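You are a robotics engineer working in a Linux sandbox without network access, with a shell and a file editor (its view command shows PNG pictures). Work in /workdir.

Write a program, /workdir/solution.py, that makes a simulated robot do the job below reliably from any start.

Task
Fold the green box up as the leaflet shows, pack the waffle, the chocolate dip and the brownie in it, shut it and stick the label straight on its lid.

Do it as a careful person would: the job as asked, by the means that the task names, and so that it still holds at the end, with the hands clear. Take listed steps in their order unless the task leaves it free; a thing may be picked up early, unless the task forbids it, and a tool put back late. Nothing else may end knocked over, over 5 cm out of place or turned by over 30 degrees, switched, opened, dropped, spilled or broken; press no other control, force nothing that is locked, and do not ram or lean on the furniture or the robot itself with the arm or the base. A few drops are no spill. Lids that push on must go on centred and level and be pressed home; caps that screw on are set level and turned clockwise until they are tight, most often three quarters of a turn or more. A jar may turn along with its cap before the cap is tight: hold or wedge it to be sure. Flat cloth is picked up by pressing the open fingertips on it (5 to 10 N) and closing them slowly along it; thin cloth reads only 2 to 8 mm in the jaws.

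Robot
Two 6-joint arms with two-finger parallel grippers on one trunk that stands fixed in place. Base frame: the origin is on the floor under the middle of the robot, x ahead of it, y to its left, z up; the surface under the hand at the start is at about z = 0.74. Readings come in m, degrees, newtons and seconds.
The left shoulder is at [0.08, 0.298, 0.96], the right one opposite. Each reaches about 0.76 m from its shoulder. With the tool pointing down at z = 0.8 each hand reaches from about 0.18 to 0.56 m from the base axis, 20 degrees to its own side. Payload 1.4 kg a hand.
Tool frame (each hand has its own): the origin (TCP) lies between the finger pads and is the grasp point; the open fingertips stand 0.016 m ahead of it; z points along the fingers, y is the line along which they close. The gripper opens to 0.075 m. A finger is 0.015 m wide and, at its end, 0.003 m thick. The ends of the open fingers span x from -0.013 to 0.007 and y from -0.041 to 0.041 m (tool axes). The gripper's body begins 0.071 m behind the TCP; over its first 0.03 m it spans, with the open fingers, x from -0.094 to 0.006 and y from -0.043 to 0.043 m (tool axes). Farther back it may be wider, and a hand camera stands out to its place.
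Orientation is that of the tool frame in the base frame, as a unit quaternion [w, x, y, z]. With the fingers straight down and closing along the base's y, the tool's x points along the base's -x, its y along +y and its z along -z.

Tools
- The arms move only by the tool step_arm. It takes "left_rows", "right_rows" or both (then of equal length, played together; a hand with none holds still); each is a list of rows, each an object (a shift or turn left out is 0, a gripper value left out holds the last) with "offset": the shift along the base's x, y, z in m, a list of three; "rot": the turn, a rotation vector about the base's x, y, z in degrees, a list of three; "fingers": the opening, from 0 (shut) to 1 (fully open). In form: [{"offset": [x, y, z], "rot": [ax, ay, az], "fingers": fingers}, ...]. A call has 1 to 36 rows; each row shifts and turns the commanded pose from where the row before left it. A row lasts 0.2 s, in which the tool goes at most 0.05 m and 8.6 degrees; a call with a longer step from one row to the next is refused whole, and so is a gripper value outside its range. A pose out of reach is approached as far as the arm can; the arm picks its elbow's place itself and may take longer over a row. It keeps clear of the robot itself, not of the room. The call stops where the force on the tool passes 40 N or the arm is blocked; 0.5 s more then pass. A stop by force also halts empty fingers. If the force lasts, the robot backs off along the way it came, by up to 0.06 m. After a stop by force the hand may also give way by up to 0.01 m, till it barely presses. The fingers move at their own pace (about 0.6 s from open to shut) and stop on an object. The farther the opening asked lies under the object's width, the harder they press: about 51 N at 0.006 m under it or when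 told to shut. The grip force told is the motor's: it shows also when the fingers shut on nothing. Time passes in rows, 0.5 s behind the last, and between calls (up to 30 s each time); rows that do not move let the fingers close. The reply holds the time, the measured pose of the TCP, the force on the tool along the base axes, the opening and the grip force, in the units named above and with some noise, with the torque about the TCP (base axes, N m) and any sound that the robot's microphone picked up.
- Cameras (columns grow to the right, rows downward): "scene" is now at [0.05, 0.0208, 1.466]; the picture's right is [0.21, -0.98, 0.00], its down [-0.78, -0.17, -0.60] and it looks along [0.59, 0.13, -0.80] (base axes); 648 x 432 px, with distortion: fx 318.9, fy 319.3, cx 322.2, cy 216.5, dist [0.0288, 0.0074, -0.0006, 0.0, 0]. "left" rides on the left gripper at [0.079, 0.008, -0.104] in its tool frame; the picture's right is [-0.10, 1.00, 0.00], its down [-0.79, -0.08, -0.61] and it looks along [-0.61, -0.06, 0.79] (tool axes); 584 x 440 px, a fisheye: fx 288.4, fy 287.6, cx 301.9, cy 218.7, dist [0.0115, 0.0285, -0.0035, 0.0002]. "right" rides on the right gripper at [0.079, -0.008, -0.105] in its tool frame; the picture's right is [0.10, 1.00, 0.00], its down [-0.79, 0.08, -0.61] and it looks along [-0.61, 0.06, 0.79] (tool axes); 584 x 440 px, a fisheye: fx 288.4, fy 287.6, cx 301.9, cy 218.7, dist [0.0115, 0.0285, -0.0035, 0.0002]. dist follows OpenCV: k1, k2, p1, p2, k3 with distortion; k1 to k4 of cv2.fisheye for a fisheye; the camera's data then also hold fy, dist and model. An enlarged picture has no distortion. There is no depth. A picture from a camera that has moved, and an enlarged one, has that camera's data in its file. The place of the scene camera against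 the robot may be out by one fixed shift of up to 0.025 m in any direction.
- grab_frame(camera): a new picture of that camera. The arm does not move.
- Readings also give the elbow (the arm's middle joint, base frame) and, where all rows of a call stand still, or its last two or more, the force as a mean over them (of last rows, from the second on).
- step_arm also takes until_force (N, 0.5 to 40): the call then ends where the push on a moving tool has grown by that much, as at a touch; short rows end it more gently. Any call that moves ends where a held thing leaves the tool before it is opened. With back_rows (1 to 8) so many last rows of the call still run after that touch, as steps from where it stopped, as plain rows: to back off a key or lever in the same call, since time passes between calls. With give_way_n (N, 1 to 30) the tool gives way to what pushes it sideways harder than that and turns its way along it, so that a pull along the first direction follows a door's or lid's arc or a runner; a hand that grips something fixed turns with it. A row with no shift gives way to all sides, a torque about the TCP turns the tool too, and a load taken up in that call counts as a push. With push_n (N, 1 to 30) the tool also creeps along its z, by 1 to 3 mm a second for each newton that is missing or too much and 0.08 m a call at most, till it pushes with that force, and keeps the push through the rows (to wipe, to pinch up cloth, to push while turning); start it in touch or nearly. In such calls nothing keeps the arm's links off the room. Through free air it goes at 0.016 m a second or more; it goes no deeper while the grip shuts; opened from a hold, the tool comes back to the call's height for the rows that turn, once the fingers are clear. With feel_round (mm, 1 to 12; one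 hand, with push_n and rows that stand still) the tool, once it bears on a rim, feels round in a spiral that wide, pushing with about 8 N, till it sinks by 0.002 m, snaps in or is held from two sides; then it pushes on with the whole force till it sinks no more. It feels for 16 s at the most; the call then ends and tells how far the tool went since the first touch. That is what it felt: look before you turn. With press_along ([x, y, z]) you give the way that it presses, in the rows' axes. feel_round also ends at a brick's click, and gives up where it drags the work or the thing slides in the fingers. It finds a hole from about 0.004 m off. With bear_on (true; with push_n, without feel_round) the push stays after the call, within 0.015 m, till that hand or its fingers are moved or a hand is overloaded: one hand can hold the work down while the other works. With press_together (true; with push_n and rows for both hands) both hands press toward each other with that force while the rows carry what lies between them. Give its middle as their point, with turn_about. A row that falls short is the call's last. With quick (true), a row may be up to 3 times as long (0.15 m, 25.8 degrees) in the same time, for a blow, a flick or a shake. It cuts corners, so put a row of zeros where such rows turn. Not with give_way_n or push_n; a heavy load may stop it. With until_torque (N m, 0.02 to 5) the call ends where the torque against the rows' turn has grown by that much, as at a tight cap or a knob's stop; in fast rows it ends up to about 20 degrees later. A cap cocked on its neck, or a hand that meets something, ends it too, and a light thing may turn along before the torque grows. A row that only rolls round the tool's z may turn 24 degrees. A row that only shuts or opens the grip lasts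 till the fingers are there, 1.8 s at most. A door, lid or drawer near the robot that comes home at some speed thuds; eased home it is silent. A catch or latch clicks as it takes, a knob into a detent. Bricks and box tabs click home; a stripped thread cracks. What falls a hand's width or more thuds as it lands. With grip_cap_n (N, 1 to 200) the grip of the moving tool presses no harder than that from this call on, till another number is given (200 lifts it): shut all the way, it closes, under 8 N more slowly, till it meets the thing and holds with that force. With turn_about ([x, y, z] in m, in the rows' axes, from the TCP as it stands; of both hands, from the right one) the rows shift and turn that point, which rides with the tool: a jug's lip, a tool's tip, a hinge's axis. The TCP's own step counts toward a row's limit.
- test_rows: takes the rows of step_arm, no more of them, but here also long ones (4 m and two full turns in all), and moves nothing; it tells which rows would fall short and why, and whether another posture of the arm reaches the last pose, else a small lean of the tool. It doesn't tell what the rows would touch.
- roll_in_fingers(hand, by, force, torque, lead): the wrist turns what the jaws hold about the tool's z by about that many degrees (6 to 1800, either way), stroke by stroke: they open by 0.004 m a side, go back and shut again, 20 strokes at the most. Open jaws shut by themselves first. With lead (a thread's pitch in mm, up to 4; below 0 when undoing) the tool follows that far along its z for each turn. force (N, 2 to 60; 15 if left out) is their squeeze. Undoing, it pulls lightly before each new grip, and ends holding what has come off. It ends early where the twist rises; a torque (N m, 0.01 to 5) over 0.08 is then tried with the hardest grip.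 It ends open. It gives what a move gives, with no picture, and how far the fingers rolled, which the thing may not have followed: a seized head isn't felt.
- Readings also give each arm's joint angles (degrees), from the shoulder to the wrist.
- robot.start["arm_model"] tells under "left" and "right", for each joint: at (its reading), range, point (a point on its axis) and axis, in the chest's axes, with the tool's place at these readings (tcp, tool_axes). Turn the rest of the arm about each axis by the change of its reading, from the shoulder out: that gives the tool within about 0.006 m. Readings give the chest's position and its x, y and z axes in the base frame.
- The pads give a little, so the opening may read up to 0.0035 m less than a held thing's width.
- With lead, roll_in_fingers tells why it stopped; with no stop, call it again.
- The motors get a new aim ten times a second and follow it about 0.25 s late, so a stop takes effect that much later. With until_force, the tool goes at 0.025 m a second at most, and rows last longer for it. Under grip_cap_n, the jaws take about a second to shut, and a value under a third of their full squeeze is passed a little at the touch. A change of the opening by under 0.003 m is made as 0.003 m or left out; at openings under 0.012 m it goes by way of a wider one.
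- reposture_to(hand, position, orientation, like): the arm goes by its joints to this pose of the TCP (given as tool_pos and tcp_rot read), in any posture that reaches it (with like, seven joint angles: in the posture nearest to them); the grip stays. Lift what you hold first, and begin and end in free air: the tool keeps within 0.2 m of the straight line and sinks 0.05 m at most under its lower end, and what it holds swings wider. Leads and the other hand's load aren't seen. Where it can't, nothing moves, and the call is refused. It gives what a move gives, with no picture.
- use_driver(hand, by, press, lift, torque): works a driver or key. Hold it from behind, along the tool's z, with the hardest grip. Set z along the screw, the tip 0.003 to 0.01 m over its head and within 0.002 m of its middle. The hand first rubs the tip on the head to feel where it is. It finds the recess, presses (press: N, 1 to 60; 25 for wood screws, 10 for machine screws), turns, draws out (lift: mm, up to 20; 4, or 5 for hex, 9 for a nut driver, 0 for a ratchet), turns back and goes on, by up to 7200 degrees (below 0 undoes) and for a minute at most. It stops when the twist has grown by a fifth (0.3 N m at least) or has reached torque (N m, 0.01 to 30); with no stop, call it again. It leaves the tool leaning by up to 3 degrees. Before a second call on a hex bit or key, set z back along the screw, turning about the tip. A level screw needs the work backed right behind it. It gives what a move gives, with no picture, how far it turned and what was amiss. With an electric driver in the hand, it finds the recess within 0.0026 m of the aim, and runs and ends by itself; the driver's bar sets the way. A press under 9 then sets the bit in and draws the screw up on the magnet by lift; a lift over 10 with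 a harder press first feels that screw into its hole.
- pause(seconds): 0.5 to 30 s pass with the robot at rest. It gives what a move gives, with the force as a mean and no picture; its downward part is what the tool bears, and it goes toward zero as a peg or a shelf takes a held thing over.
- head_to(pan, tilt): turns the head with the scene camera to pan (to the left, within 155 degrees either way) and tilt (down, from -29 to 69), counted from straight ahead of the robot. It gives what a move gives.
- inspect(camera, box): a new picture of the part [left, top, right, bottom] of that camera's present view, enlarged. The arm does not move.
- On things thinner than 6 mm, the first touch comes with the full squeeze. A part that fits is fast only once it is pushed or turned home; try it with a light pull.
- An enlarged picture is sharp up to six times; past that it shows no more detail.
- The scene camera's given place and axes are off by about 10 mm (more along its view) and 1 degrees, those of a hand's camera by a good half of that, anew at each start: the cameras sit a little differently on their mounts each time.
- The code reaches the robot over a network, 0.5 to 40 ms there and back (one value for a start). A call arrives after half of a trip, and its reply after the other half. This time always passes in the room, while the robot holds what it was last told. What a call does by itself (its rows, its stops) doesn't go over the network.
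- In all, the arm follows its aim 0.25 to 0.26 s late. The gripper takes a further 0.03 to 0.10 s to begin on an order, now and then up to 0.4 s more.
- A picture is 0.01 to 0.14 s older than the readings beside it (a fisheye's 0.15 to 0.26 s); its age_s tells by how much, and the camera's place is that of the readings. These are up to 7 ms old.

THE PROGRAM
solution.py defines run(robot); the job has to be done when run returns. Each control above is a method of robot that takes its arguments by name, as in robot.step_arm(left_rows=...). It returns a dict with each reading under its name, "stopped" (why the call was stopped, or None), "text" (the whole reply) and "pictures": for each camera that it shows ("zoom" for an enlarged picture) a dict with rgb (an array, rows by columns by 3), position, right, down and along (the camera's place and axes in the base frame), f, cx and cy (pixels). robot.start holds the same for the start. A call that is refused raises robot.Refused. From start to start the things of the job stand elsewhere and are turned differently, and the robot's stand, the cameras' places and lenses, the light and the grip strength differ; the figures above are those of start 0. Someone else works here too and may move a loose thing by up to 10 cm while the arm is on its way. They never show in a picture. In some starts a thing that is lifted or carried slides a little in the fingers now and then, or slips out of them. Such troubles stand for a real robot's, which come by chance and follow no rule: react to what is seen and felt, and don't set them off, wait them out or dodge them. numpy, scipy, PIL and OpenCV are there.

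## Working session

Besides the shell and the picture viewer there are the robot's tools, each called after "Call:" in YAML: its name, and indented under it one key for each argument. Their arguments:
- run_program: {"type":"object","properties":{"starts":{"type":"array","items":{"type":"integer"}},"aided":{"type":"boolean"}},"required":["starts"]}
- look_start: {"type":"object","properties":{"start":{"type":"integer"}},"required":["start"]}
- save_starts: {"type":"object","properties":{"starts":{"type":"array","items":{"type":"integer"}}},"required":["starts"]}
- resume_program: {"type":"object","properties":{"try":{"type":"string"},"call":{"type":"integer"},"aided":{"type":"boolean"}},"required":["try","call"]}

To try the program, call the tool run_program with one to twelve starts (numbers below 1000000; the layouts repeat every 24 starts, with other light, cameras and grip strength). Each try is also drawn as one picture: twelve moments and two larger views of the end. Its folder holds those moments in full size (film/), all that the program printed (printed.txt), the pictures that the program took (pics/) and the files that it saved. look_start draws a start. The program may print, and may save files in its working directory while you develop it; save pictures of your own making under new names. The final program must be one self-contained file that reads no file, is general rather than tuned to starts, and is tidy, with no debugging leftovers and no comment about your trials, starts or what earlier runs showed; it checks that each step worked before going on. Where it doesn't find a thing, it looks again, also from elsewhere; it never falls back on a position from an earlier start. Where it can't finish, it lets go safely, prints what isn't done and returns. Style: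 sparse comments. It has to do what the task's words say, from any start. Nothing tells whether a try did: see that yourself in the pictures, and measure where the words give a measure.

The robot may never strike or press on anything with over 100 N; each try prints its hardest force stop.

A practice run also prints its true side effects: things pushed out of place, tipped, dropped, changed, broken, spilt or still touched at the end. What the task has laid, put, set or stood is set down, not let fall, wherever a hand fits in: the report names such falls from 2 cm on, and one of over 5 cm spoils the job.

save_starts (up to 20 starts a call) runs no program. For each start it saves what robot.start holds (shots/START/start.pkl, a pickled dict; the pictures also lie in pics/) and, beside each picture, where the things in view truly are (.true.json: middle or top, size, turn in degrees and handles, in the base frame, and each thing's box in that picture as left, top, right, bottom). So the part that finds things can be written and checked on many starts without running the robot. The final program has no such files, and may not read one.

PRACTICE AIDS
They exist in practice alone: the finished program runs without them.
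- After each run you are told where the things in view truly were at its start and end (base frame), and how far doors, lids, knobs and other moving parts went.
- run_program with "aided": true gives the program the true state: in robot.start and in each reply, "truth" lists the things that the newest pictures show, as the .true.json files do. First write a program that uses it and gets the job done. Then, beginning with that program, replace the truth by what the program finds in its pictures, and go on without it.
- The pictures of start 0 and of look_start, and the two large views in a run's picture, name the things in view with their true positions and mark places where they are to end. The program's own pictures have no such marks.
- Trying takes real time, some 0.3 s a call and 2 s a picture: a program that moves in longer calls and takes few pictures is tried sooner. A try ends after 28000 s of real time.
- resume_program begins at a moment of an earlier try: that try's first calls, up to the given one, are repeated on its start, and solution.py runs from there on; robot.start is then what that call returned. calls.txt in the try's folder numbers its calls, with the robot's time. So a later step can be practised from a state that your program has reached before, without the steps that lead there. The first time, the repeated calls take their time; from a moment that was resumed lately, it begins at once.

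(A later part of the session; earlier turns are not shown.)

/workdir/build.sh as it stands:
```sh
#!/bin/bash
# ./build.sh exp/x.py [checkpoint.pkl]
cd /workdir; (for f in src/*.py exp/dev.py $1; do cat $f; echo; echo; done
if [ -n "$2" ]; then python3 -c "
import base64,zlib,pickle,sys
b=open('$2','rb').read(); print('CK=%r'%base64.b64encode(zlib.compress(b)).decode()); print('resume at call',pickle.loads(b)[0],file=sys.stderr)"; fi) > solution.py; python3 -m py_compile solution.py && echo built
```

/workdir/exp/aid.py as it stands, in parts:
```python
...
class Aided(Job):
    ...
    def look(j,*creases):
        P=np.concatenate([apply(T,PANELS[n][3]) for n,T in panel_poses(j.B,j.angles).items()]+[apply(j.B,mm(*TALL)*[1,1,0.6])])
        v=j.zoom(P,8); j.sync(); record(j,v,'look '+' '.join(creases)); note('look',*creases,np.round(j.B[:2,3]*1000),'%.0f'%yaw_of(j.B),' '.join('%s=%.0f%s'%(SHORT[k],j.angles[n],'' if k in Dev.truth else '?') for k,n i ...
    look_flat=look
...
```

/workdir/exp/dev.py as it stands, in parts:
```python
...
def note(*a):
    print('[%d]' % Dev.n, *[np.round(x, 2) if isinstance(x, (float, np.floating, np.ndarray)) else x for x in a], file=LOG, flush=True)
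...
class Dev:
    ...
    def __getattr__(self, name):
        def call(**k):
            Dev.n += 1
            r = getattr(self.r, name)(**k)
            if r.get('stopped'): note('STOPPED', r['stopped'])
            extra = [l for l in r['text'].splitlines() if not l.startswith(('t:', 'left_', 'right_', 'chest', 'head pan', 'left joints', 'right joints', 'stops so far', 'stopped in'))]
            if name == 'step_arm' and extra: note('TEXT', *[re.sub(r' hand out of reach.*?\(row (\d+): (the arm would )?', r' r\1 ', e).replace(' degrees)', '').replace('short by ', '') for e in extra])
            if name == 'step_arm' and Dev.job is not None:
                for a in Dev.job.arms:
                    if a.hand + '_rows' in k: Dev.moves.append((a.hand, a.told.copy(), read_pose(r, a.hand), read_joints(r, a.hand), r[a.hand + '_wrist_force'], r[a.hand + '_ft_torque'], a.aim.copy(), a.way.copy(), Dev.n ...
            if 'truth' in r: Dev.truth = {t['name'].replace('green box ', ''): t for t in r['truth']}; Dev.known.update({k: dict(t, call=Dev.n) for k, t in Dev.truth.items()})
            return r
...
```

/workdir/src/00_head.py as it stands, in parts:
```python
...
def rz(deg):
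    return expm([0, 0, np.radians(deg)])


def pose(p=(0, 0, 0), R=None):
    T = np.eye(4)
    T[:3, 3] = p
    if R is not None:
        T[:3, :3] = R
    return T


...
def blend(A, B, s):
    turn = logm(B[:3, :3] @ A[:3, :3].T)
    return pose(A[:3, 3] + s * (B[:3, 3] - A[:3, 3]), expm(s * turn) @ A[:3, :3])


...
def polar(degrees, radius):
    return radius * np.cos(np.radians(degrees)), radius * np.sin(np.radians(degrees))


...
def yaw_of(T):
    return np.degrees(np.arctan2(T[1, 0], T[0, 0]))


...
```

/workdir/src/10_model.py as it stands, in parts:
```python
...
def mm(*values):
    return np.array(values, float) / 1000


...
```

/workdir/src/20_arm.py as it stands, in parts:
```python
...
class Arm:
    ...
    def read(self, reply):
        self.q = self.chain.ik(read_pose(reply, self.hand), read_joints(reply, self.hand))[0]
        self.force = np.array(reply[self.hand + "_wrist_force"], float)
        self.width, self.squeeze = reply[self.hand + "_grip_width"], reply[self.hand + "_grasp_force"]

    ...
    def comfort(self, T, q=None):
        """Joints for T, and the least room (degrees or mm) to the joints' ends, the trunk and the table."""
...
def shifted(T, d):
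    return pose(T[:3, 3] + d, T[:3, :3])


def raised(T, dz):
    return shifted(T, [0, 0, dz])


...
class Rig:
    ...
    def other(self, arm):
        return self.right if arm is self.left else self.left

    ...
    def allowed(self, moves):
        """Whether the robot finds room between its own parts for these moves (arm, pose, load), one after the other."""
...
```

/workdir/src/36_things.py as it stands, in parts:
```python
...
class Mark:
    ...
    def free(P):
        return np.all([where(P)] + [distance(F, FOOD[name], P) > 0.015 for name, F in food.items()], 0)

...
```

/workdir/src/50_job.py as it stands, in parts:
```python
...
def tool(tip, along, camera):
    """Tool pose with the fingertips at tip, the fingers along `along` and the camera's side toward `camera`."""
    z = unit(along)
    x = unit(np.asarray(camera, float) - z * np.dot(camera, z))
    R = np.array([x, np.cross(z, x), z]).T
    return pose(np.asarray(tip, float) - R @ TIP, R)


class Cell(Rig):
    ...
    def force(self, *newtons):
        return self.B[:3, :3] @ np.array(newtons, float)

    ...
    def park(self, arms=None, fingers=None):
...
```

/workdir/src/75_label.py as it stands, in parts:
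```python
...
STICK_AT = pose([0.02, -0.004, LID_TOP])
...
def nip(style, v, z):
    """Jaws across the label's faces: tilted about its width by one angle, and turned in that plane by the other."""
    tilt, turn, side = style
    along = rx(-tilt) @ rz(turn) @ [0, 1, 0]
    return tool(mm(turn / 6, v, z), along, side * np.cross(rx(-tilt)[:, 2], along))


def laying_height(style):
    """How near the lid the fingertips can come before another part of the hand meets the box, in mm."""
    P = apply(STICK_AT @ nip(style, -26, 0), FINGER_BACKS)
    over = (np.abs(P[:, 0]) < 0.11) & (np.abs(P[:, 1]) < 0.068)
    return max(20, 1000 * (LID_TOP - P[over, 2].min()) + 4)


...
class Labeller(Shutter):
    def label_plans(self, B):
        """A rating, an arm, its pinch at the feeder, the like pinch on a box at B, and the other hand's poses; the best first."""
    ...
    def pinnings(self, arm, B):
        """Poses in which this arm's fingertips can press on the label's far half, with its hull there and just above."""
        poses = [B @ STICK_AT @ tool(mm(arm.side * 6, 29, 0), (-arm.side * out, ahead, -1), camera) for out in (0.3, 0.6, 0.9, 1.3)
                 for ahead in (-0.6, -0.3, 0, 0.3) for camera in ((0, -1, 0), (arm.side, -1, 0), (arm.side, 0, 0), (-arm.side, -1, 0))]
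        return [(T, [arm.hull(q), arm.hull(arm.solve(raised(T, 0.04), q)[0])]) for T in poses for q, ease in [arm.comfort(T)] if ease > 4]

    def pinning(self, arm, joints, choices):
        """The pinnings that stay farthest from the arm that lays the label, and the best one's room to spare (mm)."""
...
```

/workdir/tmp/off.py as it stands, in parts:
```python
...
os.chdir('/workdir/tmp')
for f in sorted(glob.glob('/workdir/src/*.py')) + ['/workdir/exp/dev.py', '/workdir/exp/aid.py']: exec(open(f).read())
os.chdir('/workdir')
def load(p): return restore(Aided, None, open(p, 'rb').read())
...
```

```bash
cd /workdir && cat > tmp/l3.py <<'P'
exec(open('/workdir/tmp/off.py').read())
import json
j=load('runs/089_start146/ck_shut_lid.pkl')
print(np.round(j.B[:3,3]*1000),yaw_of(j.B),j.label[:3,3]*1000, np.round(j.label[:3,:3],2))
for s in range(24):
    t=None
    for f in glob.glob('shots/%d/**/*.true.json'%s,recursive=True):
        d=json.load(open(f)); d=d if isinstance(d,list) else d.get('things',d)
        for x in d:
            if x['name']=='label': t=x
    if t is None: print(s,'none'); continue
    j.label=pose(t['centre'],rz(t['yaw']))
    B=pose([.436,.016,j.B[2,3]],rz(-90))
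    pl=j.label_plans(B)
    def sp(p):
        _,arm,take,lay,pins=p
        low=laying_height(lay); qs=[arm.comfort(B@STICK_AT@nip(lay,*pp))[0] for pp in ((-26,low),(-62,low+6))]
        return j.pinning(arm,qs,j.pinnings(j.other(arm),B))[0]
    print(s,np.round(j.label[:2,3]*1000),'%.0f'%yaw_of(j.label),len(pl),' | '.join('%.0f %s %s/%d sp%.0f'%(p[0],p[1].hand[0],p[2],p[3][0],sp(p)) for p in pl[:4]),flush=True)
P
OMP_NUM_THREADS=1 timeout 570 python3 tmp/l3.py
```

```text
[424.  21. 743.] -92.57038968886663 [ 387.8 -414.4  815. ] [[-0.5  0.9  0. ]
 [-0.9 -0.5  0. ]
 [ 0.   0.   1. ]]
0 [ 402. -283.] -84 13 3 r (60, -30, -1)/35 sp16 | -0 r (40, 45, 1)/42 sp23 | -2 l (40, -45, 1)/42 sp23 | -3 r (40, 60, 1)/35 sp19
1 [ 467. -302.] -122 19 13 r (40, -15, -1)/35 sp15 | 13 r (40, 0, -1)/35 sp18 | 12 r (40, -30, -1)/35 sp16 | 5 r (60, 15, -1)/35 sp16
2 [ 387. -423.] -121 12 12 r (40, -30, -1)/35 sp16 | 5 r (60, -15, -1)/35 sp15 | -3 r (60, 0, -1)/35 sp18 | -6 r (40, 60, 1)/35 sp19
3 [ 316. -376.] -101 4 -11 r (60, -30, -1)/35 sp16 | -25 l (60, -75, 1)/42 sp28 | -28 l (60, -60, 1)/50 sp19 | -36 l (30, -60, -1)/42 sp25
4 [ 491. -455.] -99 7 10 r (40, -30, -1)/35 sp16 | 9 r (50, 15, -1)/35 sp16 | 8 r (50, -15, -1)/35 sp15 | 7 r (50, 0, -1)/35 sp18
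5 [ 521. -252.] -119 19 13 r (40, 0, -1)/35 sp18 | 13 r (40, 15, -1)/35 sp16 | 12 r (40, -15, -1)/35 sp15 | 2 l (30, -15, 1)/35 sp24
6 [ 310. -199.] -95 7 -2 r (60, -30, -1)/35 sp16 | -6 l (60, -15, 1)/35 sp24 | -8 r (60, -15, -1)/35 sp15 | -10 l (60, -30, 1)/42 sp22
7 [ 537. -223.] -90 13 13 r (40, -15, -1)/35 sp15 | 12 r (40, 0, -1)/35 sp18 | 9 r (50, 15, -1)/35 sp16 | 4 r (50, 30, -1)/42 sp16
8 [ 363. -458.] -65 1 -16 r (50, 30, 1)/42 sp24
9 [ 546. -444.] -97 7 13 r (40, -15, -1)/35 sp15 | 13 r (40, 15, -1)/35 sp16 | 12 r (40, -30, -1)/35 sp16 | 12 r (40, 0, -1)/35 sp18
10 [ 292. -340.] -125 8 12 r (40, -30, -1)/35 sp16 | -2 r (50, -15, -1)/35 sp15 | -5 l (30, -45, -1)/50 sp28 | -9 l (40, -30, -1)/42 sp23
11 [ 438. -421.] -57 0 
12 [ 600. -385.] -108 10 13 r (40, -15, -1)/35 sp15 | 13 r (40, 0, -1)/35 sp18 | 13 r (40, 15, -1)/35 sp16 | 12 r (40, -30, -1)/35 sp16
13 [ 440. -296.] -92 15 10 r (40, -30, -1)/35 sp16 | 5 r (60, -15, -1)/35 sp15 | -0 r (40, 45, 1)/42 sp23 | -0 r (60, 0, -1)/35 sp18
14 [ 413. -370.] -90 12 -0 r (40, 45, 1)/42 sp23 | -1 r (40, 30, 1)/42 sp24 | -1 r (60, -30, -1)/35 sp16 | -3 r (60, 15, -1)/35 sp16
15 [ 388. -398.] -96 12 -0 r (40, 45, 1)/42 sp23 | -1 r (40, 30, 1)/42 sp24 | -4 r (60, -30, -1)/35 sp16 | -7 r (60, 15, -1)/35 sp16
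16 [ 313. -264.] -103 8 4 r (60, -30, -1)/35 sp16 | -2 r (60, -15, -1)/35 sp15 | -9 l (60, -30, 1)/42 sp22 | -15 l (60, -60, 1)/50 sp19
17 [ 484. -410.] -121 10 13 r (40, -15, -1)/35 sp15 | 12 r (40, -30, -1)/35 sp16 | 9 r (50, 0, -1)/35 sp18 | 5 r (60, 15, -1)/35 sp16
18 [ 479. -347.] -115 15 13 r (40, -15, -1)/35 sp15 | 12 r (40, -30, -1)/35 sp16 | 9 r (50, 0, -1)/35 sp18 | 5 r (60, 15, -1)/35 sp16
19 [ 522. -446.] -98 7 12 r (40, -30, -1)/35 sp16 | 10 r (40, 15, -1)/35 sp16 | 9 r (40, -15, -1)/35 sp15 | 9 r (50, 0, -1)/35 sp18
20 [ 425. -359.] -114 15 12 r (40, -30, -1)/35 sp16 | 9 r (50, -15, -1)/35 sp15 | 3 r (60, 0, -1)/35 sp18 | -5 r (60, 15, -1)/35 sp16
21 [ 632. -367.] -75 5 13 r (40, -15, -1)/35 sp15 | 13 r (40, 0, -1)/35 sp18 | 12 r (40, -30, -1)/35 sp16 | 9 r (20, 15, -1)/35 sp16
22 [ 341. -365.] -90 6 -2 r (40, 45, 1)/42 sp23 | -9 r (60, 30, 1)/42 sp24 | -22 l (60, -75, 1)/42 sp28 | -26 l (60, -60, 1)/50 sp19
23 [ 384. -311.] -74 5 -0 r (40, 45, 1)/42 sp23 | -1 r (40, 30, 1)/42 sp24 | -7 l (50, -75, 1)/42 sp28 | -14 l (50, -60, 1)/50 sp19
```

```bash
cd /workdir && cat exp/eye.py | head -120; cat src/30_calib.py | sed -n 60,129p
```

```text
STEPS='get_bearings survey choose_place arrange fold_left fold_right lock_sides turn_for_packing pack_food fold_wings shut_lid stick_label'.split()
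TALL=[[-200,-160,0],[200,-160,0],[-190,130,260],[190,130,260]]
def things_line():
    return ' '.join('%s%s,%.0f,t%s'%(k[0],np.round(np.array(t['centre'])*1000).astype(int).tolist(),t['yaw'],t['tilt']) for k,t in Dev.truth.items() if k in ('waffle','brownie','chocolate dip','label'))
def record(j,view,tag,**more):
    Dev.k=getattr(Dev,'k',0)+1
    d=dict(tag=tag,rgb=cv2.imencode('.png',view.rgb)[1],view={k:getattr(view,k) for k in ('T','f','c','model','dist','size')},B=j.B,angles=dict(j.angles),truth=Dev.truth,known=dict(Dev.known),call=Dev.n,toff=getattr(j,'toff',np.eye(4)),arms=[(a.T,a.width,a.chain.frames(a.q)[1]) for a in j.arms],before=(j.B,dict(j.angles)),locked=set(j.locked),**more)
    pickle.dump(d,open('v%03d_%03d.pkl'%(Dev.n,Dev.k),'wb'))
def mmxy(F): return np.round(F[:2,3]*1000).astype(int).tolist()
class Aided(Job):
    def trace(j,tag='',arm=None):
        note(tag,things_line() if tag.split(' ')[0] in 'gripped set touch pulled over laid off pinned'.split() or tag=='pushed' else truth_line(),arm_line(j,[arm]) if arm else '')
    def trace_route(j,arm,n,spare,rooms):
        if n or spare<0: note('route',arm.hand,'via',n,'spare %.0f'%(spare*1000),'least %.0f'%(rooms.min()*1000))
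    def mark(j,name): ckpt(j,name)
    def trace_sight(j,view,groups,B,A,there,missing):
        err=''
        if 'green box' in Dev.truth:
            if not hasattr(j,'toff'): j.toff=j.B@inv(true_B()); note('toff',j.toff[:3,3]*1000,'%.1f'%wrap(yaw_of(j.B)-yaw_of(true_B())))
            Bt=j.toff@true_B(); e=np.r_[(B[:2,3]-Bt[:2,3])*1000,wrap(yaw_of(B)-yaw_of(Bt))]
            if np.abs(e).max()>2.2: err='ERR%s'%np.round(e).astype(int).tolist()
        T={n:Dev.truth[k]['now'] for k,n in NAMES.items() if k in Dev.truth}; S={n:SHORT[k] for k,n in NAMES.items()}
        shown=['%s=%.0f'%(S[n],A[n])+('/%.0f'%T[n] if n in T and (abs(T[n]-A[n])>3 or n in ' '.join(groups)) else '')+'!'*int(n in T and abs(T[n]-A[n])>9) for n in CREASES if n not in j.locked and (abs(A[n])>2 or abs(T.get(n,0))>9)]
        note('look',','.join(groups),mmxy(B),'%.0f'%yaw_of(B),err,*shown,'ROCKED'*bool(A.get('rocked')),'%.0f/%.0f'%(there,missing),'' if there>40+1.5*missing else 'BAD')
        record(j,view,'look',groups=groups,after=(B,A))
    def off(j,k,F):
        if k not in Dev.truth or not hasattr(j,'toff'): return ''
        t=Dev.truth[k]; G=j.toff@pose(t['centre'],rz(t['yaw']))
        return 'e%.0f/%.0f'%(1000*np.linalg.norm(G[:2,3]-F[:2,3]),wrap(2*(yaw_of(G)-yaw_of(F)))/2*(k[0]!='c'))
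    def trace_survey(j,view,label):
        note('survey',*['%s%s,%.0f %s'%(k[0],mmxy(F),yaw_of(F),j.off(k,F)) for k,F in {**j.food,**({} if label is None else {'label':label})}.items()],'packed',*[n[0] for n in j.packed])
        record(j,view,'survey')
    def trace_close(j,view,name,step,F):
        G=j.label if name=='label' else j.as_reached(name,j.food[name])
        note('close',name,'%.2f'%step,np.round((F[:3,3]-G[:3,3])*1000),'%.1f'%wrap(yaw_of(F)-yaw_of(G))); record(j,view,'close '+name,guess=G)
    def trace_top(j,view,x):
        note('top %.2f'%x,things_line()); record(j,view,'top')
def experiment(j):
    j.attempt=0
    try:
        for name in STEPS[STEPS.index(globals().get('FROM','get_bearings')):STEPS.index(globals().get('TO','stick_label'))+1]:
            note('==',name,'cpu %.0f'%time.process_time()); j.persist(getattr(j,name)); ckpt(j,name)
        note('DONE')
    except Trouble as e: note('GAVE UP',e)
    if j.B is not None: snap(j,'end',TALL,arms=[]); note('things',things_line())
    """The camera's pose in the blank's frame, or None."""
    T = view.T
    for reach in reaches:
        P, seen, n = outline_points(view, T, B, reach)
        if len(P) < 60:
            return None
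        P = apply(B, P)
        fit = least_squares(lambda x: np.r_[np.sum((view.project(P, nudge(T, x)) - seen) * n, 1), x * reach * 4],
                            np.zeros(6), loss="cauchy", f_scale=max(0.5, reach / 5), x_scale=[1, 1, 1, 4, 4, 4])
        T = nudge(T, fit.x)
    return inv(B) @ T if len(P) > 120 and np.median(np.abs(fit.fun)) < 0.35 else None


TIP_SEEN = np.array([[0.0042, -0.0393, 0.016], [0.0042, 0.0393, 0.016]])


def fingertips(views, mount):
    """The two open fingertips' pixels in a hand camera."""
    light = np.median([v.light for v in views], 0)
    tips = []
    for guess in views[0].project(TIP_SEEN, mount):
        x, y = np.round(guess).astype(int)
        patch = cv2.resize(light[y - 28:y + 29, x - 28:x + 29], None, fx=4, fy=4, interpolation=cv2.INTER_CUBIC)
        dark = (patch < (np.percentile(patch, 3) + np.percentile(patch, 60)) / 2).astype(np.uint8)
        count, labels, stats, _ = cv2.connectedComponentsWithStats(dark)
        if count < 2:
            return None
        rows, cols = np.nonzero(labels == 1 + stats[1:, cv2.CC_STAT_AREA].argmax())
        if rows.min() < 4:
            return None
        tips.append((np.array([cols[rows < rows.min() + 6].mean(), rows.min() - 0.5]) + 0.5) / 4 - 0.5 + [x - 28, y - 28])
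    return np.array(tips)


def calibrate(arms, sights, tips, scene_in_blank, scene_given, B):
    """Fit both arms' joint offsets, bases and camera mounts, and the blank's place, to the sights of the blank."""
    flex = {arm: [arm.flex(q, way) for q, way, _, _ in sights[arm]] for arm in arms}

    def unpack(x):
        blank = pose(B[:3, 3] + [x[0], x[1], 0], expm([0, 0, x[2]]) @ B[:3, :3])
        parts = []
        for arm, y in zip(arms, x[3:].reshape(2, 18)):
            shoulder = pose(arm.chain.points[1])
            parts.append((y[:6], nudge(shoulder, y[6:12]) @ inv(shoulder), nudge(arm.mount, y[12:]), y))
        return blank, parts

    def difference(A, C):
        return np.r_[(A[:3, 3] - C[:3, 3]) * 1000, logm(A[:3, :3] @ C[:3, :3].T) * 180]

    def residuals(x):
        blank, parts = unpack(x)
        r = [difference(blank @ scene_in_blank, scene_given) * [0.05, 0.05, 0.05, 0.2, 0.2, 0.2]]
        for arm, (offsets, base, mount, y) in zip(arms, parts):
            for (q, _, seen, _), bend in zip(sights[arm], flex[arm]):
                r.append(difference(base @ arm.chain.fk(q + offsets + bend) @ mount, blank @ seen))
            if tips[arm] is not None:
                r.append((sights[arm][0][3].project(TIP_SEEN, mount) - tips[arm]).ravel())
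            r.append(y * np.repeat([30, 30, 120, 60, 70, 70], 3))
        return np.concatenate(r)

    fit = least_squares(residuals, np.zeros(39), loss="soft_l1", x_scale=0.01)
    blank, parts = unpack(fit.x)
    for arm, (offsets, base, mount, _) in zip(arms, parts):
        arm.offsets, arm.base, arm.mount = offsets, base, mount
        arm.goal = arm.true_pose(arm.aim)
    return blank


def slid(B, x):
    return pose(B[:3, 3] + [x[0], x[1], 0], expm([0, 0, x[2]]) @ B[:3, :3])
```

```bash
cd /workdir && cat > tmp/mkpins.py <<'P'
exec(open('/workdir/tmp/off.py').read())
cal=[]
for s in (110,117,123,126,146,148):
    j=load('runs/089_start%d/ck_shut_lid.pkl'%s)
    cal.append((s,j.B.tolist(),[(a.offsets.tolist(),a.base.tolist()) for a in j.arms]))
    print(s,np.round(j.B[:3,3]*1000),yaw_of(j.B),[np.round(np.degrees(a.offsets),1) for a in j.arms],[len(j.pinnings(a,j.B)) for a in j.arms])
open('exp/pins.py','w').write('CAL=%r\n'%cal+'''
def experiment(j):
    j.park(); res=[]; t0=time.time()
    for s,B,cal in CAL:
        j.B=B=np.array(B)
        for a,(o,b) in zip(j.arms,cal): a.offsets,a.base=np.array(o),np.array(b)
        for arm,style in [(j.right,x) for x in ((35,-30,-1),(35,-15,-1),(35,15,-1),(50,-30,-1),(42,45,1))]+[(j.left,(42,-30,1))]:
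            other=j.other(arm); low=laying_height(style); F=B@STICK_AT; free=0.078*np.array(polar(style[0]+5,1000))
            laid=F@nip(style,np.interp(low,[10,free[1]-10,free[1]],[-33,38-free[0],45-free[0]]),low); off=F@nip(style,-62,low+6)
            for out,ahead,c in product((0.3,0.6,0.9,1.3,1.9),(-0.6,-0.3,0,0.3),range(4)):
                T=F@tool(mm(other.side*6,29,0),(-other.side*out,ahead,-1),((0,-1,0),(other.side,-1,0),(other.side,0,0),(-other.side,-1,0))[c])
                q,ease=other.comfort(T)
                if ease<=4: continue
                j.allowed([(arm,raised(laid,0.06),(0,0,0)),(arm,laid,(0,0,0)),(other,shifted(T,j.force(other.side*0.12,0,0.06)),(0,0,0))]+[(other,raised(T,up),(0,0,0)) for up in (0.05,0.02)]+[(other,shifted(T,j.force(0,-0.004,0)),(0,0,-8))]+[(arm,raised(blend(laid,off,k),up),(0,0,0)) for k in (0,0.5,1) for up in (0.022,0)])
                res.append((s,arm.hand,style,out,ahead,c,ease,Dev.last))
        note(s,len(res),time.time()-t0); pickle.dump(res,open('pins.pkl','wb'))
''')
P
python3 tmp/mkpins.py && python3 - <<'P'
s=open('/workdir/exp/dev.py').read()
if 'Dev.last' not in s:
    s=s.replace("            if r.get('stopped'): note(","            Dev.last = r['text']\n            if r.get('stopped'): note(")
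    open('/workdir/exp/dev.py','w').write(s)
P
./build.sh exp/pins.py
```

```text
110 [433.  18. 741.] -92.84811292592839 [array([ 0.9, -1.2,  1. , -6.3, -0.9, -1.8]), array([-0.9,  0.2,  0.7, -0.1,  0.1, -0.3])] [38, 50]
117 [427.  17. 745.] -96.66910387918243 [array([ 0.6, -0.4,  1.9, -0. ,  1.8,  1.2]), array([-0.4, -0.9,  1.3,  0.5, -1.9,  1.5])] [42, 51]
123 [431.  16. 744.] -87.79972854424192 [array([-0.6, -1. ,  0.5,  0.1, -0.5,  3. ]), array([-0. , -0.5, -0.2, -1.2, -0.9, -1.3])] [49, 43]
126 [435.  31. 746.] -92.00347008900876 [array([ 0.9, -0.4, -0.2, -0.1,  2.2,  1.3]), array([-0.2, -2.3,  0.9,  1.1, -1.7, -1.2])] [42, 48]
146 [424.  21. 743.] -92.57038968886663 [array([-0.6,  0.2, -0.8,  0.8,  0.2,  2.1]), array([-0.3, -0.5,  1. , -2.2, -2. , -1.1])] [44, 50]
148 [424.  21. 741.] -90.80995673562977 [array([-0.2, -1. ,  0.4, -2.4, -1. ,  2.8]), array([ 0. , -0.4,  0.6, -2.3,  1.1,  0.7])] [44, 47]
built
```

Call:
run_program:
  starts: [10]
  aided: true

```text
start 10: the program ran to its end; ended at 135 s after 2131 calls; force stops 0; side effects: none; picture: runs/093_start10/film.png
truly, at the start (base frame, m): green box middle [0.471, 0.067, 0.741], turned -149.0 degrees; waffle middle [0.503, 0.398, 0.749], turned -54.0 degrees; green box inside top [0.473, 0.064, 0.743], turned -149.0 degrees; chocolate dip middle [0.256, 0.273, 0.748], turned -82.0 degrees; brownie middle [0.369, 0.347, 0.748], turned -104.0 degrees; label middle [0.292, -0.34, 0.815], turned -125.0 degrees; green box right inner wall middle [0.29, -0.042, 0.741], turned to 0.0 degrees (shut 90.0, open 0.0); green box right wall top middle [0.321, -0.023, 0.741], turned to 0.0 degrees (shut 90.0, open 0.0); green box right outer wall middle [0.353, -0.004, 0.741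], turned to 0.0 degrees (shut 90.0, open 0.0); green box right front ear middle [0.314, 0.082, 0.741], turned to -0.0 degrees (shut 90.0, open 0.0); green box right back ear middle [0.411, -0.079, 0.741], turned to 0.0 degrees (shut 90.0, open 0.0); green box front wall middle [0.422, 0.149, 0.741], turned to 0.0 degrees (shut 90.0, open 0.0); green box right lid wing middle [0.469, -0.156, 0.741], turned to 0.0 degrees (shut 90.0, open 0.0); green box back wall middle [0.521, -0.015, 0.741], turned to -0.0 degrees (shut 90.0, open 0.0); green box left front ear middle [0.532, 0.214, 0.741], turned to -0.0 degrees (shut 90.0, open 0.0); label feeder middle [0.323, -0.362, 0.777], turned -125.0 degrees
truly, at the end (base frame, m): green box middle [0.471, 0.067, 0.741], turned -149.0 degrees; waffle middle [0.503, 0.398, 0.749], turned -54.0 degrees; green box inside top [0.473, 0.064, 0.743], turned -149.0 degrees; chocolate dip middle [0.256, 0.273, 0.748], turned -82.0 degrees; brownie middle [0.369, 0.347, 0.748], turned -104.0 degrees; label middle [0.292, -0.34, 0.815], turned -125.0 degrees; label feeder middle [0.323, -0.362, 0.777], turned -125.0 degrees; green box front wall middle [0.422, 0.149, 0.741], turned to 0.0 degrees (shut 90.0, open 0.0)
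truly, parts that move: green box right inner wall turns from 90 (shut) to 0 (open) degrees: 0 at the start, 0 to 0 on the way, 0 at the end; green box right wall top turns from 90 (shut) to 0 (open) degrees: 0 at the start, 0 to 0 on the way, 0 at the end; green box right outer wall turns from 90 (shut) to 0 (open) degrees: 0 at the start, 0 to 0 on the way, 0 at the end; green box right front ear turns from 90 (shut) to 0 (open) degrees: -0 at the start, -0 to -0 on the way, -0 at the end; green box right back ear turns from 90 (shut) to 0 (open) degrees: 0 at the start, 0 to 0 on the way, 0 at the end; green box front wall turns from 90 (shut) to 0 (open) degrees: 0 at the start, 0 to 0 on the way, 0 at the end; green box right lid wing turns from 90 (shut) to 0 (open) degrees: 0 at the start, 0 to 0 on the way, 0 at the end; green box back wall turns from 90 (shut) to 0 (open) degrees: -0 at the start, -0 to -0 on the way, -0 at the end
```

```bash
cd /workdir && cp final_092.py solution.py; cat runs/093_start10/log.txt | grep -v tested; cat > tmp/p1.py <<'P'
import pickle,re,collections,sys
R=pickle.load(open('/workdir/runs/%s/pins.pkl'%sys.argv[1],'rb'))
ok=lambda t:'other arm' not in t and "robot's body" not in t
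S=sorted({r[0] for r in R})
for hs in dict.fromkeys((r[1],r[2]) for r in R):
    rr=[r for r in R if (r[1],r[2])==hs]
    print(hs,['%d/%d'%(sum(ok(r[-1]) for r in rr if r[0]==s),sum(r[0]==s for r in rr)) for s in S])
    for c in range(4):
        print('   cam',c,' | '.join('o%.1f '%o+' '.join('%d%d'%(sum(ok(r[-1]) for r in x),len(x)) for a in (-0.6,-0.3,0,0.3) for x in [[r for r in rr if r[3:6]==(o,a,c)]]) for o in (0.3,0.6,0.9,1.3,1.9)))
C=collections.Counter((r[1],r[2][2],tuple(re.findall(r'(left|right) hand would fall short: row ([\d, ]+) \(row \d+: ([^;]*)',r[-1]))) for r in R if not ok(r[-1]))
for k,n in C.most_common(25): print(n,k)
P
python3 tmp/p1.py 093_start10
```

```text
[322] 110 321 79.19
[664] 117 663 173.03
[1048] 123 1047 272.05
[1402] 126 1401 362.09
[1768] 146 1767 460.65
[2131] 148 2130 558.2
('right', (35, -30, -1)) ['24/51', '11/55', '27/65', '17/58', '19/60', '19/60']
   cam 0 o0.3 00 00 16 06 | o0.6 00 01 36 16 | o0.9 00 05 46 16 | o1.3 01 16 56 16 | o1.9 04 16 46 26
   cam 1 o0.3 00 00 06 56 | o0.6 00 01 36 16 | o0.9 00 05 66 06 | o1.3 01 16 66 16 | o1.9 04 26 66 46
   cam 2 o0.3 00 00 36 06 | o0.6 00 05 66 06 | o0.9 00 16 26 06 | o1.3 03 36 16 06 | o1.9 16 56 16 06
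   cam 3 o0.3 00 01 36 06 | o0.6 00 05 56 06 | o0.9 00 16 66 26 | o1.3 03 16 56 36 | o1.9 04 16 56 36
('right', (35, -15, -1)) ['43/51', '35/55', '48/65', '44/58', '42/60', '50/60']
   cam 0 o0.3 00 00 56 36 | o0.6 00 11 66 46 | o0.9 00 35 66 36 | o1.3 01 56 66 66 | o1.9 24 66 66 66
   cam 1 o0.3 00 00 36 66 | o0.6 00 11 66 46 | o0.9 00 35 66 46 | o1.3 11 66 66 66 | o1.9 24 66 66 66
   cam 2 o0.3 00 00 46 06 | o0.6 00 25 66 06 | o0.9 00 56 56 06 | o1.3 23 66 46 06 | o1.9 56 66 56 06
   cam 3 o0.3 00 01 66 16 | o0.6 00 35 66 46 | o0.9 00 46 66 56 | o1.3 13 56 66 56 | o1.9 24 66 66 66
('right', (35, 15, -1)) ['49/51', '52/55', '62/65', '56/58', '57/60', '58/60']
   cam 0 o0.3 00 00 66 66 | o0.6 00 11 66 66 | o0.9 00 55 66 66 | o1.3 11 66 66 66 | o1.9 44 66 66 66
   cam 1 o0.3 00 00 66 66 | o0.6 00 11 66 66 | o0.9 00 55 66 66 | o1.3 11 66 66 66 | o1.9 44 66 66 66
   cam 2 o0.3 00 00 66 06 | o0.6 00 55 66 06 | o0.9 00 66 66 36 | o1.3 33 66 66 66 | o1.9 66 66 66 66
   cam 3 o0.3 00 11 66 66 | o0.6 00 55 66 66 | o0.9 00 66 66 66 | o1.3 33 66 66 66 | o1.9 44 66 66 66
('right', (50, -30, -1)) ['0/51', '0/55', '0/65', '4/58', '1/60', '0/60']
   cam 0 o0.3 00 00 06 06 | o0.6 00 01 06 06 | o0.9 00 05 06 06 | o1.3 01 06 06 06 | o1.9 04 06 06 06
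   cam 1 o0.3 00 00 06 06 | o0.6 00 01 06 06 | o0.9 00 05 16 06 | o1.3 01 06 16 06 | o1.9 04 06 06 06
   cam 2 o0.3 00 00 06 06 | o0.6 00 05 06 06 | o0.9 00 06 06 06 | o1.3 03 06 06 06 | o1.9 06 06 06 06
   cam 3 o0.3 00 01 06 06 | o0.6 00 05 16 06 | o0.9 00 06 26 06 | o1.3 03 06 06 06 | o1.9 04 06 06 06
('right', (42, 45, 1)) ['51/51', '55/55', '65/65', '58/58', '60/60', '60/60']
   cam 0 o0.3 00 00 66 66 | o0.6 00 11 66 66 | o0.9 00 55 66 66 | o1.3 11 66 66 66 | o1.9 44 66 66 66
   cam 1 o0.3 00 00 66 66 | o0.6 00 11 66 66 | o0.9 00 55 66 66 | o1.3 11 66 66 66 | o1.9 44 66 66 66
   cam 2 o0.3 00 00 66 66 | o0.6 00 55 66 66 | o0.9 00 66 66 66 | o1.3 33 66 66 66 | o1.9 66 66 66 66
   cam 3 o0.3 00 11 66 66 | o0.6 00 55 66 66 | o0.9 00 66 66 66 | o1.3 33 66 66 66 | o1.9 44 66 66 66
('left', (42, -30, 1)) ['62/66', '63/67', '57/59', '61/64', '65/66', '62/63']
   cam 0 o0.3 00 00 66 66 | o0.6 00 55 66 66 | o0.9 00 66 66 66 | o1.3 44 66 66 66 | o1.9 66 66 66 66
   cam 1 o0.3 00 00 66 36 | o0.6 00 55 66 66 | o0.9 00 66 66 66 | o1.3 55 66 66 66 | o1.9 66 66 66 66
   cam 2 o0.3 00 00 56 06 | o0.6 00 66 66 26 | o0.9 11 66 66 66 | o1.3 66 66 66 66 | o1.9 66 66 66 66
   cam 3 o0.3 00 33 66 56 | o0.6 00 66 66 66 | o0.9 33 66 66 66 | o1.3 55 66 66 66 | o1.9 66 66 66 66
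53 ('right', -1, (('left', '6, 7', 'the arm would meet the other arm'), ('right', '7', 'the arm would meet the other arm')))
47 ('right', -1, (('left', '4, 5, 6, 7, 8, 9', 'the arm would meet the other arm'), ('right', '7', 'the arm would meet the other arm')))
30 ('right', -1, (('left', '3, 4, 5, 6, 7, 8, 9, 10, 11, 12', 'the arm would meet the other arm'), ('right', '7', 'the arm would meet the other arm')))
29 ('right', -1, (('left', '3, 4, 5, 6, 7, 8, 9', 'the arm would meet the other arm'), ('right', '7', 'the arm would meet the other arm')))
29 ('right', -1, (('right', '7, 9, 11', 'the arm would meet the other arm'),))
28 ('right', -1, (('right', '7', 'the arm would meet the other arm'),))
26 ('right', -1, (('right', '11', 'the arm would meet the other arm'),))
23 ('right', -1, (('left', '6, 7, 8, 9', 'the arm would meet the other arm'), ('right', '7', 'the arm would meet the other arm')))
21 ('right', -1, (('left', '3, 4, 5, 6, 7, 8, 9, 10', 'the arm would meet the other arm'), ('right', '7', 'the arm would meet the other arm')))
19 ('right', -1, (('left', '4, 5, 6, 7, 8', 'the arm would meet the other arm'), ('right', '7', 'the arm would meet the other arm')))
18 ('right', -1, (('left', '6, 7, 8', 'the arm would meet the other arm'), ('right', '7', 'the arm would meet the other arm')))
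17 ('right', -1, (('right', '7, 9, 10, 11, 12', 'the arm would meet the other arm'),))
16 ('right', -1, (('right', '9, 11', 'the arm would meet the other arm'),))
15 ('right', -1, (('left', '3, 4, 5, 6, 7, 8, 9, 10', 'the arm would meet the other arm'), ('right', '8', 'the arm would meet the other arm')))
14 ('right', -1, (('right', '7, 9', 'the arm would meet the other arm'),))
11 ('right', -1, (('left', '3, 4, 5, 6, 7, 8, 9, 10, 11', 'the arm would meet the other arm'), ('right', '8', 'the arm would meet the other arm')))
9 ('right', -1, (('right', '7, 9, 11, 12', 'the arm would meet the other arm'),))
9 ('right', -1, (('left', '5, 6, 7, 8', 'the arm would meet the other arm'), ('right', '7', 'the arm would meet the other arm')))
8 ('right', -1, (('left', '5, 6, 7, 8, 9', 'the arm would meet the other arm'), ('right', '7', 'the arm would meet the other arm')))
8 ('right', -1, (('left', '3, 4, 5, 6, 7, 8, 9, 10', 'the arm would meet the other arm'), ('right', '8, 11', 'the arm would meet the other arm')))
8 ('left', 1, (('left', '7', 'the arm would meet the other arm'), ('right', '6, 7', 'the arm would meet the other arm')))
8 ('right', -1, (('left', '4, 5, 6, 7, 8, 9', 'the arm would meet the other arm'), ('right', '8', 'the arm would meet the other arm')))
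8 ('right', -1, (('left', '3, 4, 5, 6, 7, 8, 9, 10, 11, 12', 'the arm would meet the other arm'), ('right', '7, 9', 'the arm would meet the other arm')))
8 ('right', -1, (('left', '3, 4, 5, 6, 7, 8, 9, 10, 11, 12', 'the arm would meet the other arm'), ('right', '8, 9', 'the arm would meet the other arm')))
7 ('right', -1, (('left', '3, 4, 5, 6, 7, 8', 'the arm would meet the other arm'), ('right', '7', 'the arm would meet the other arm')))
```

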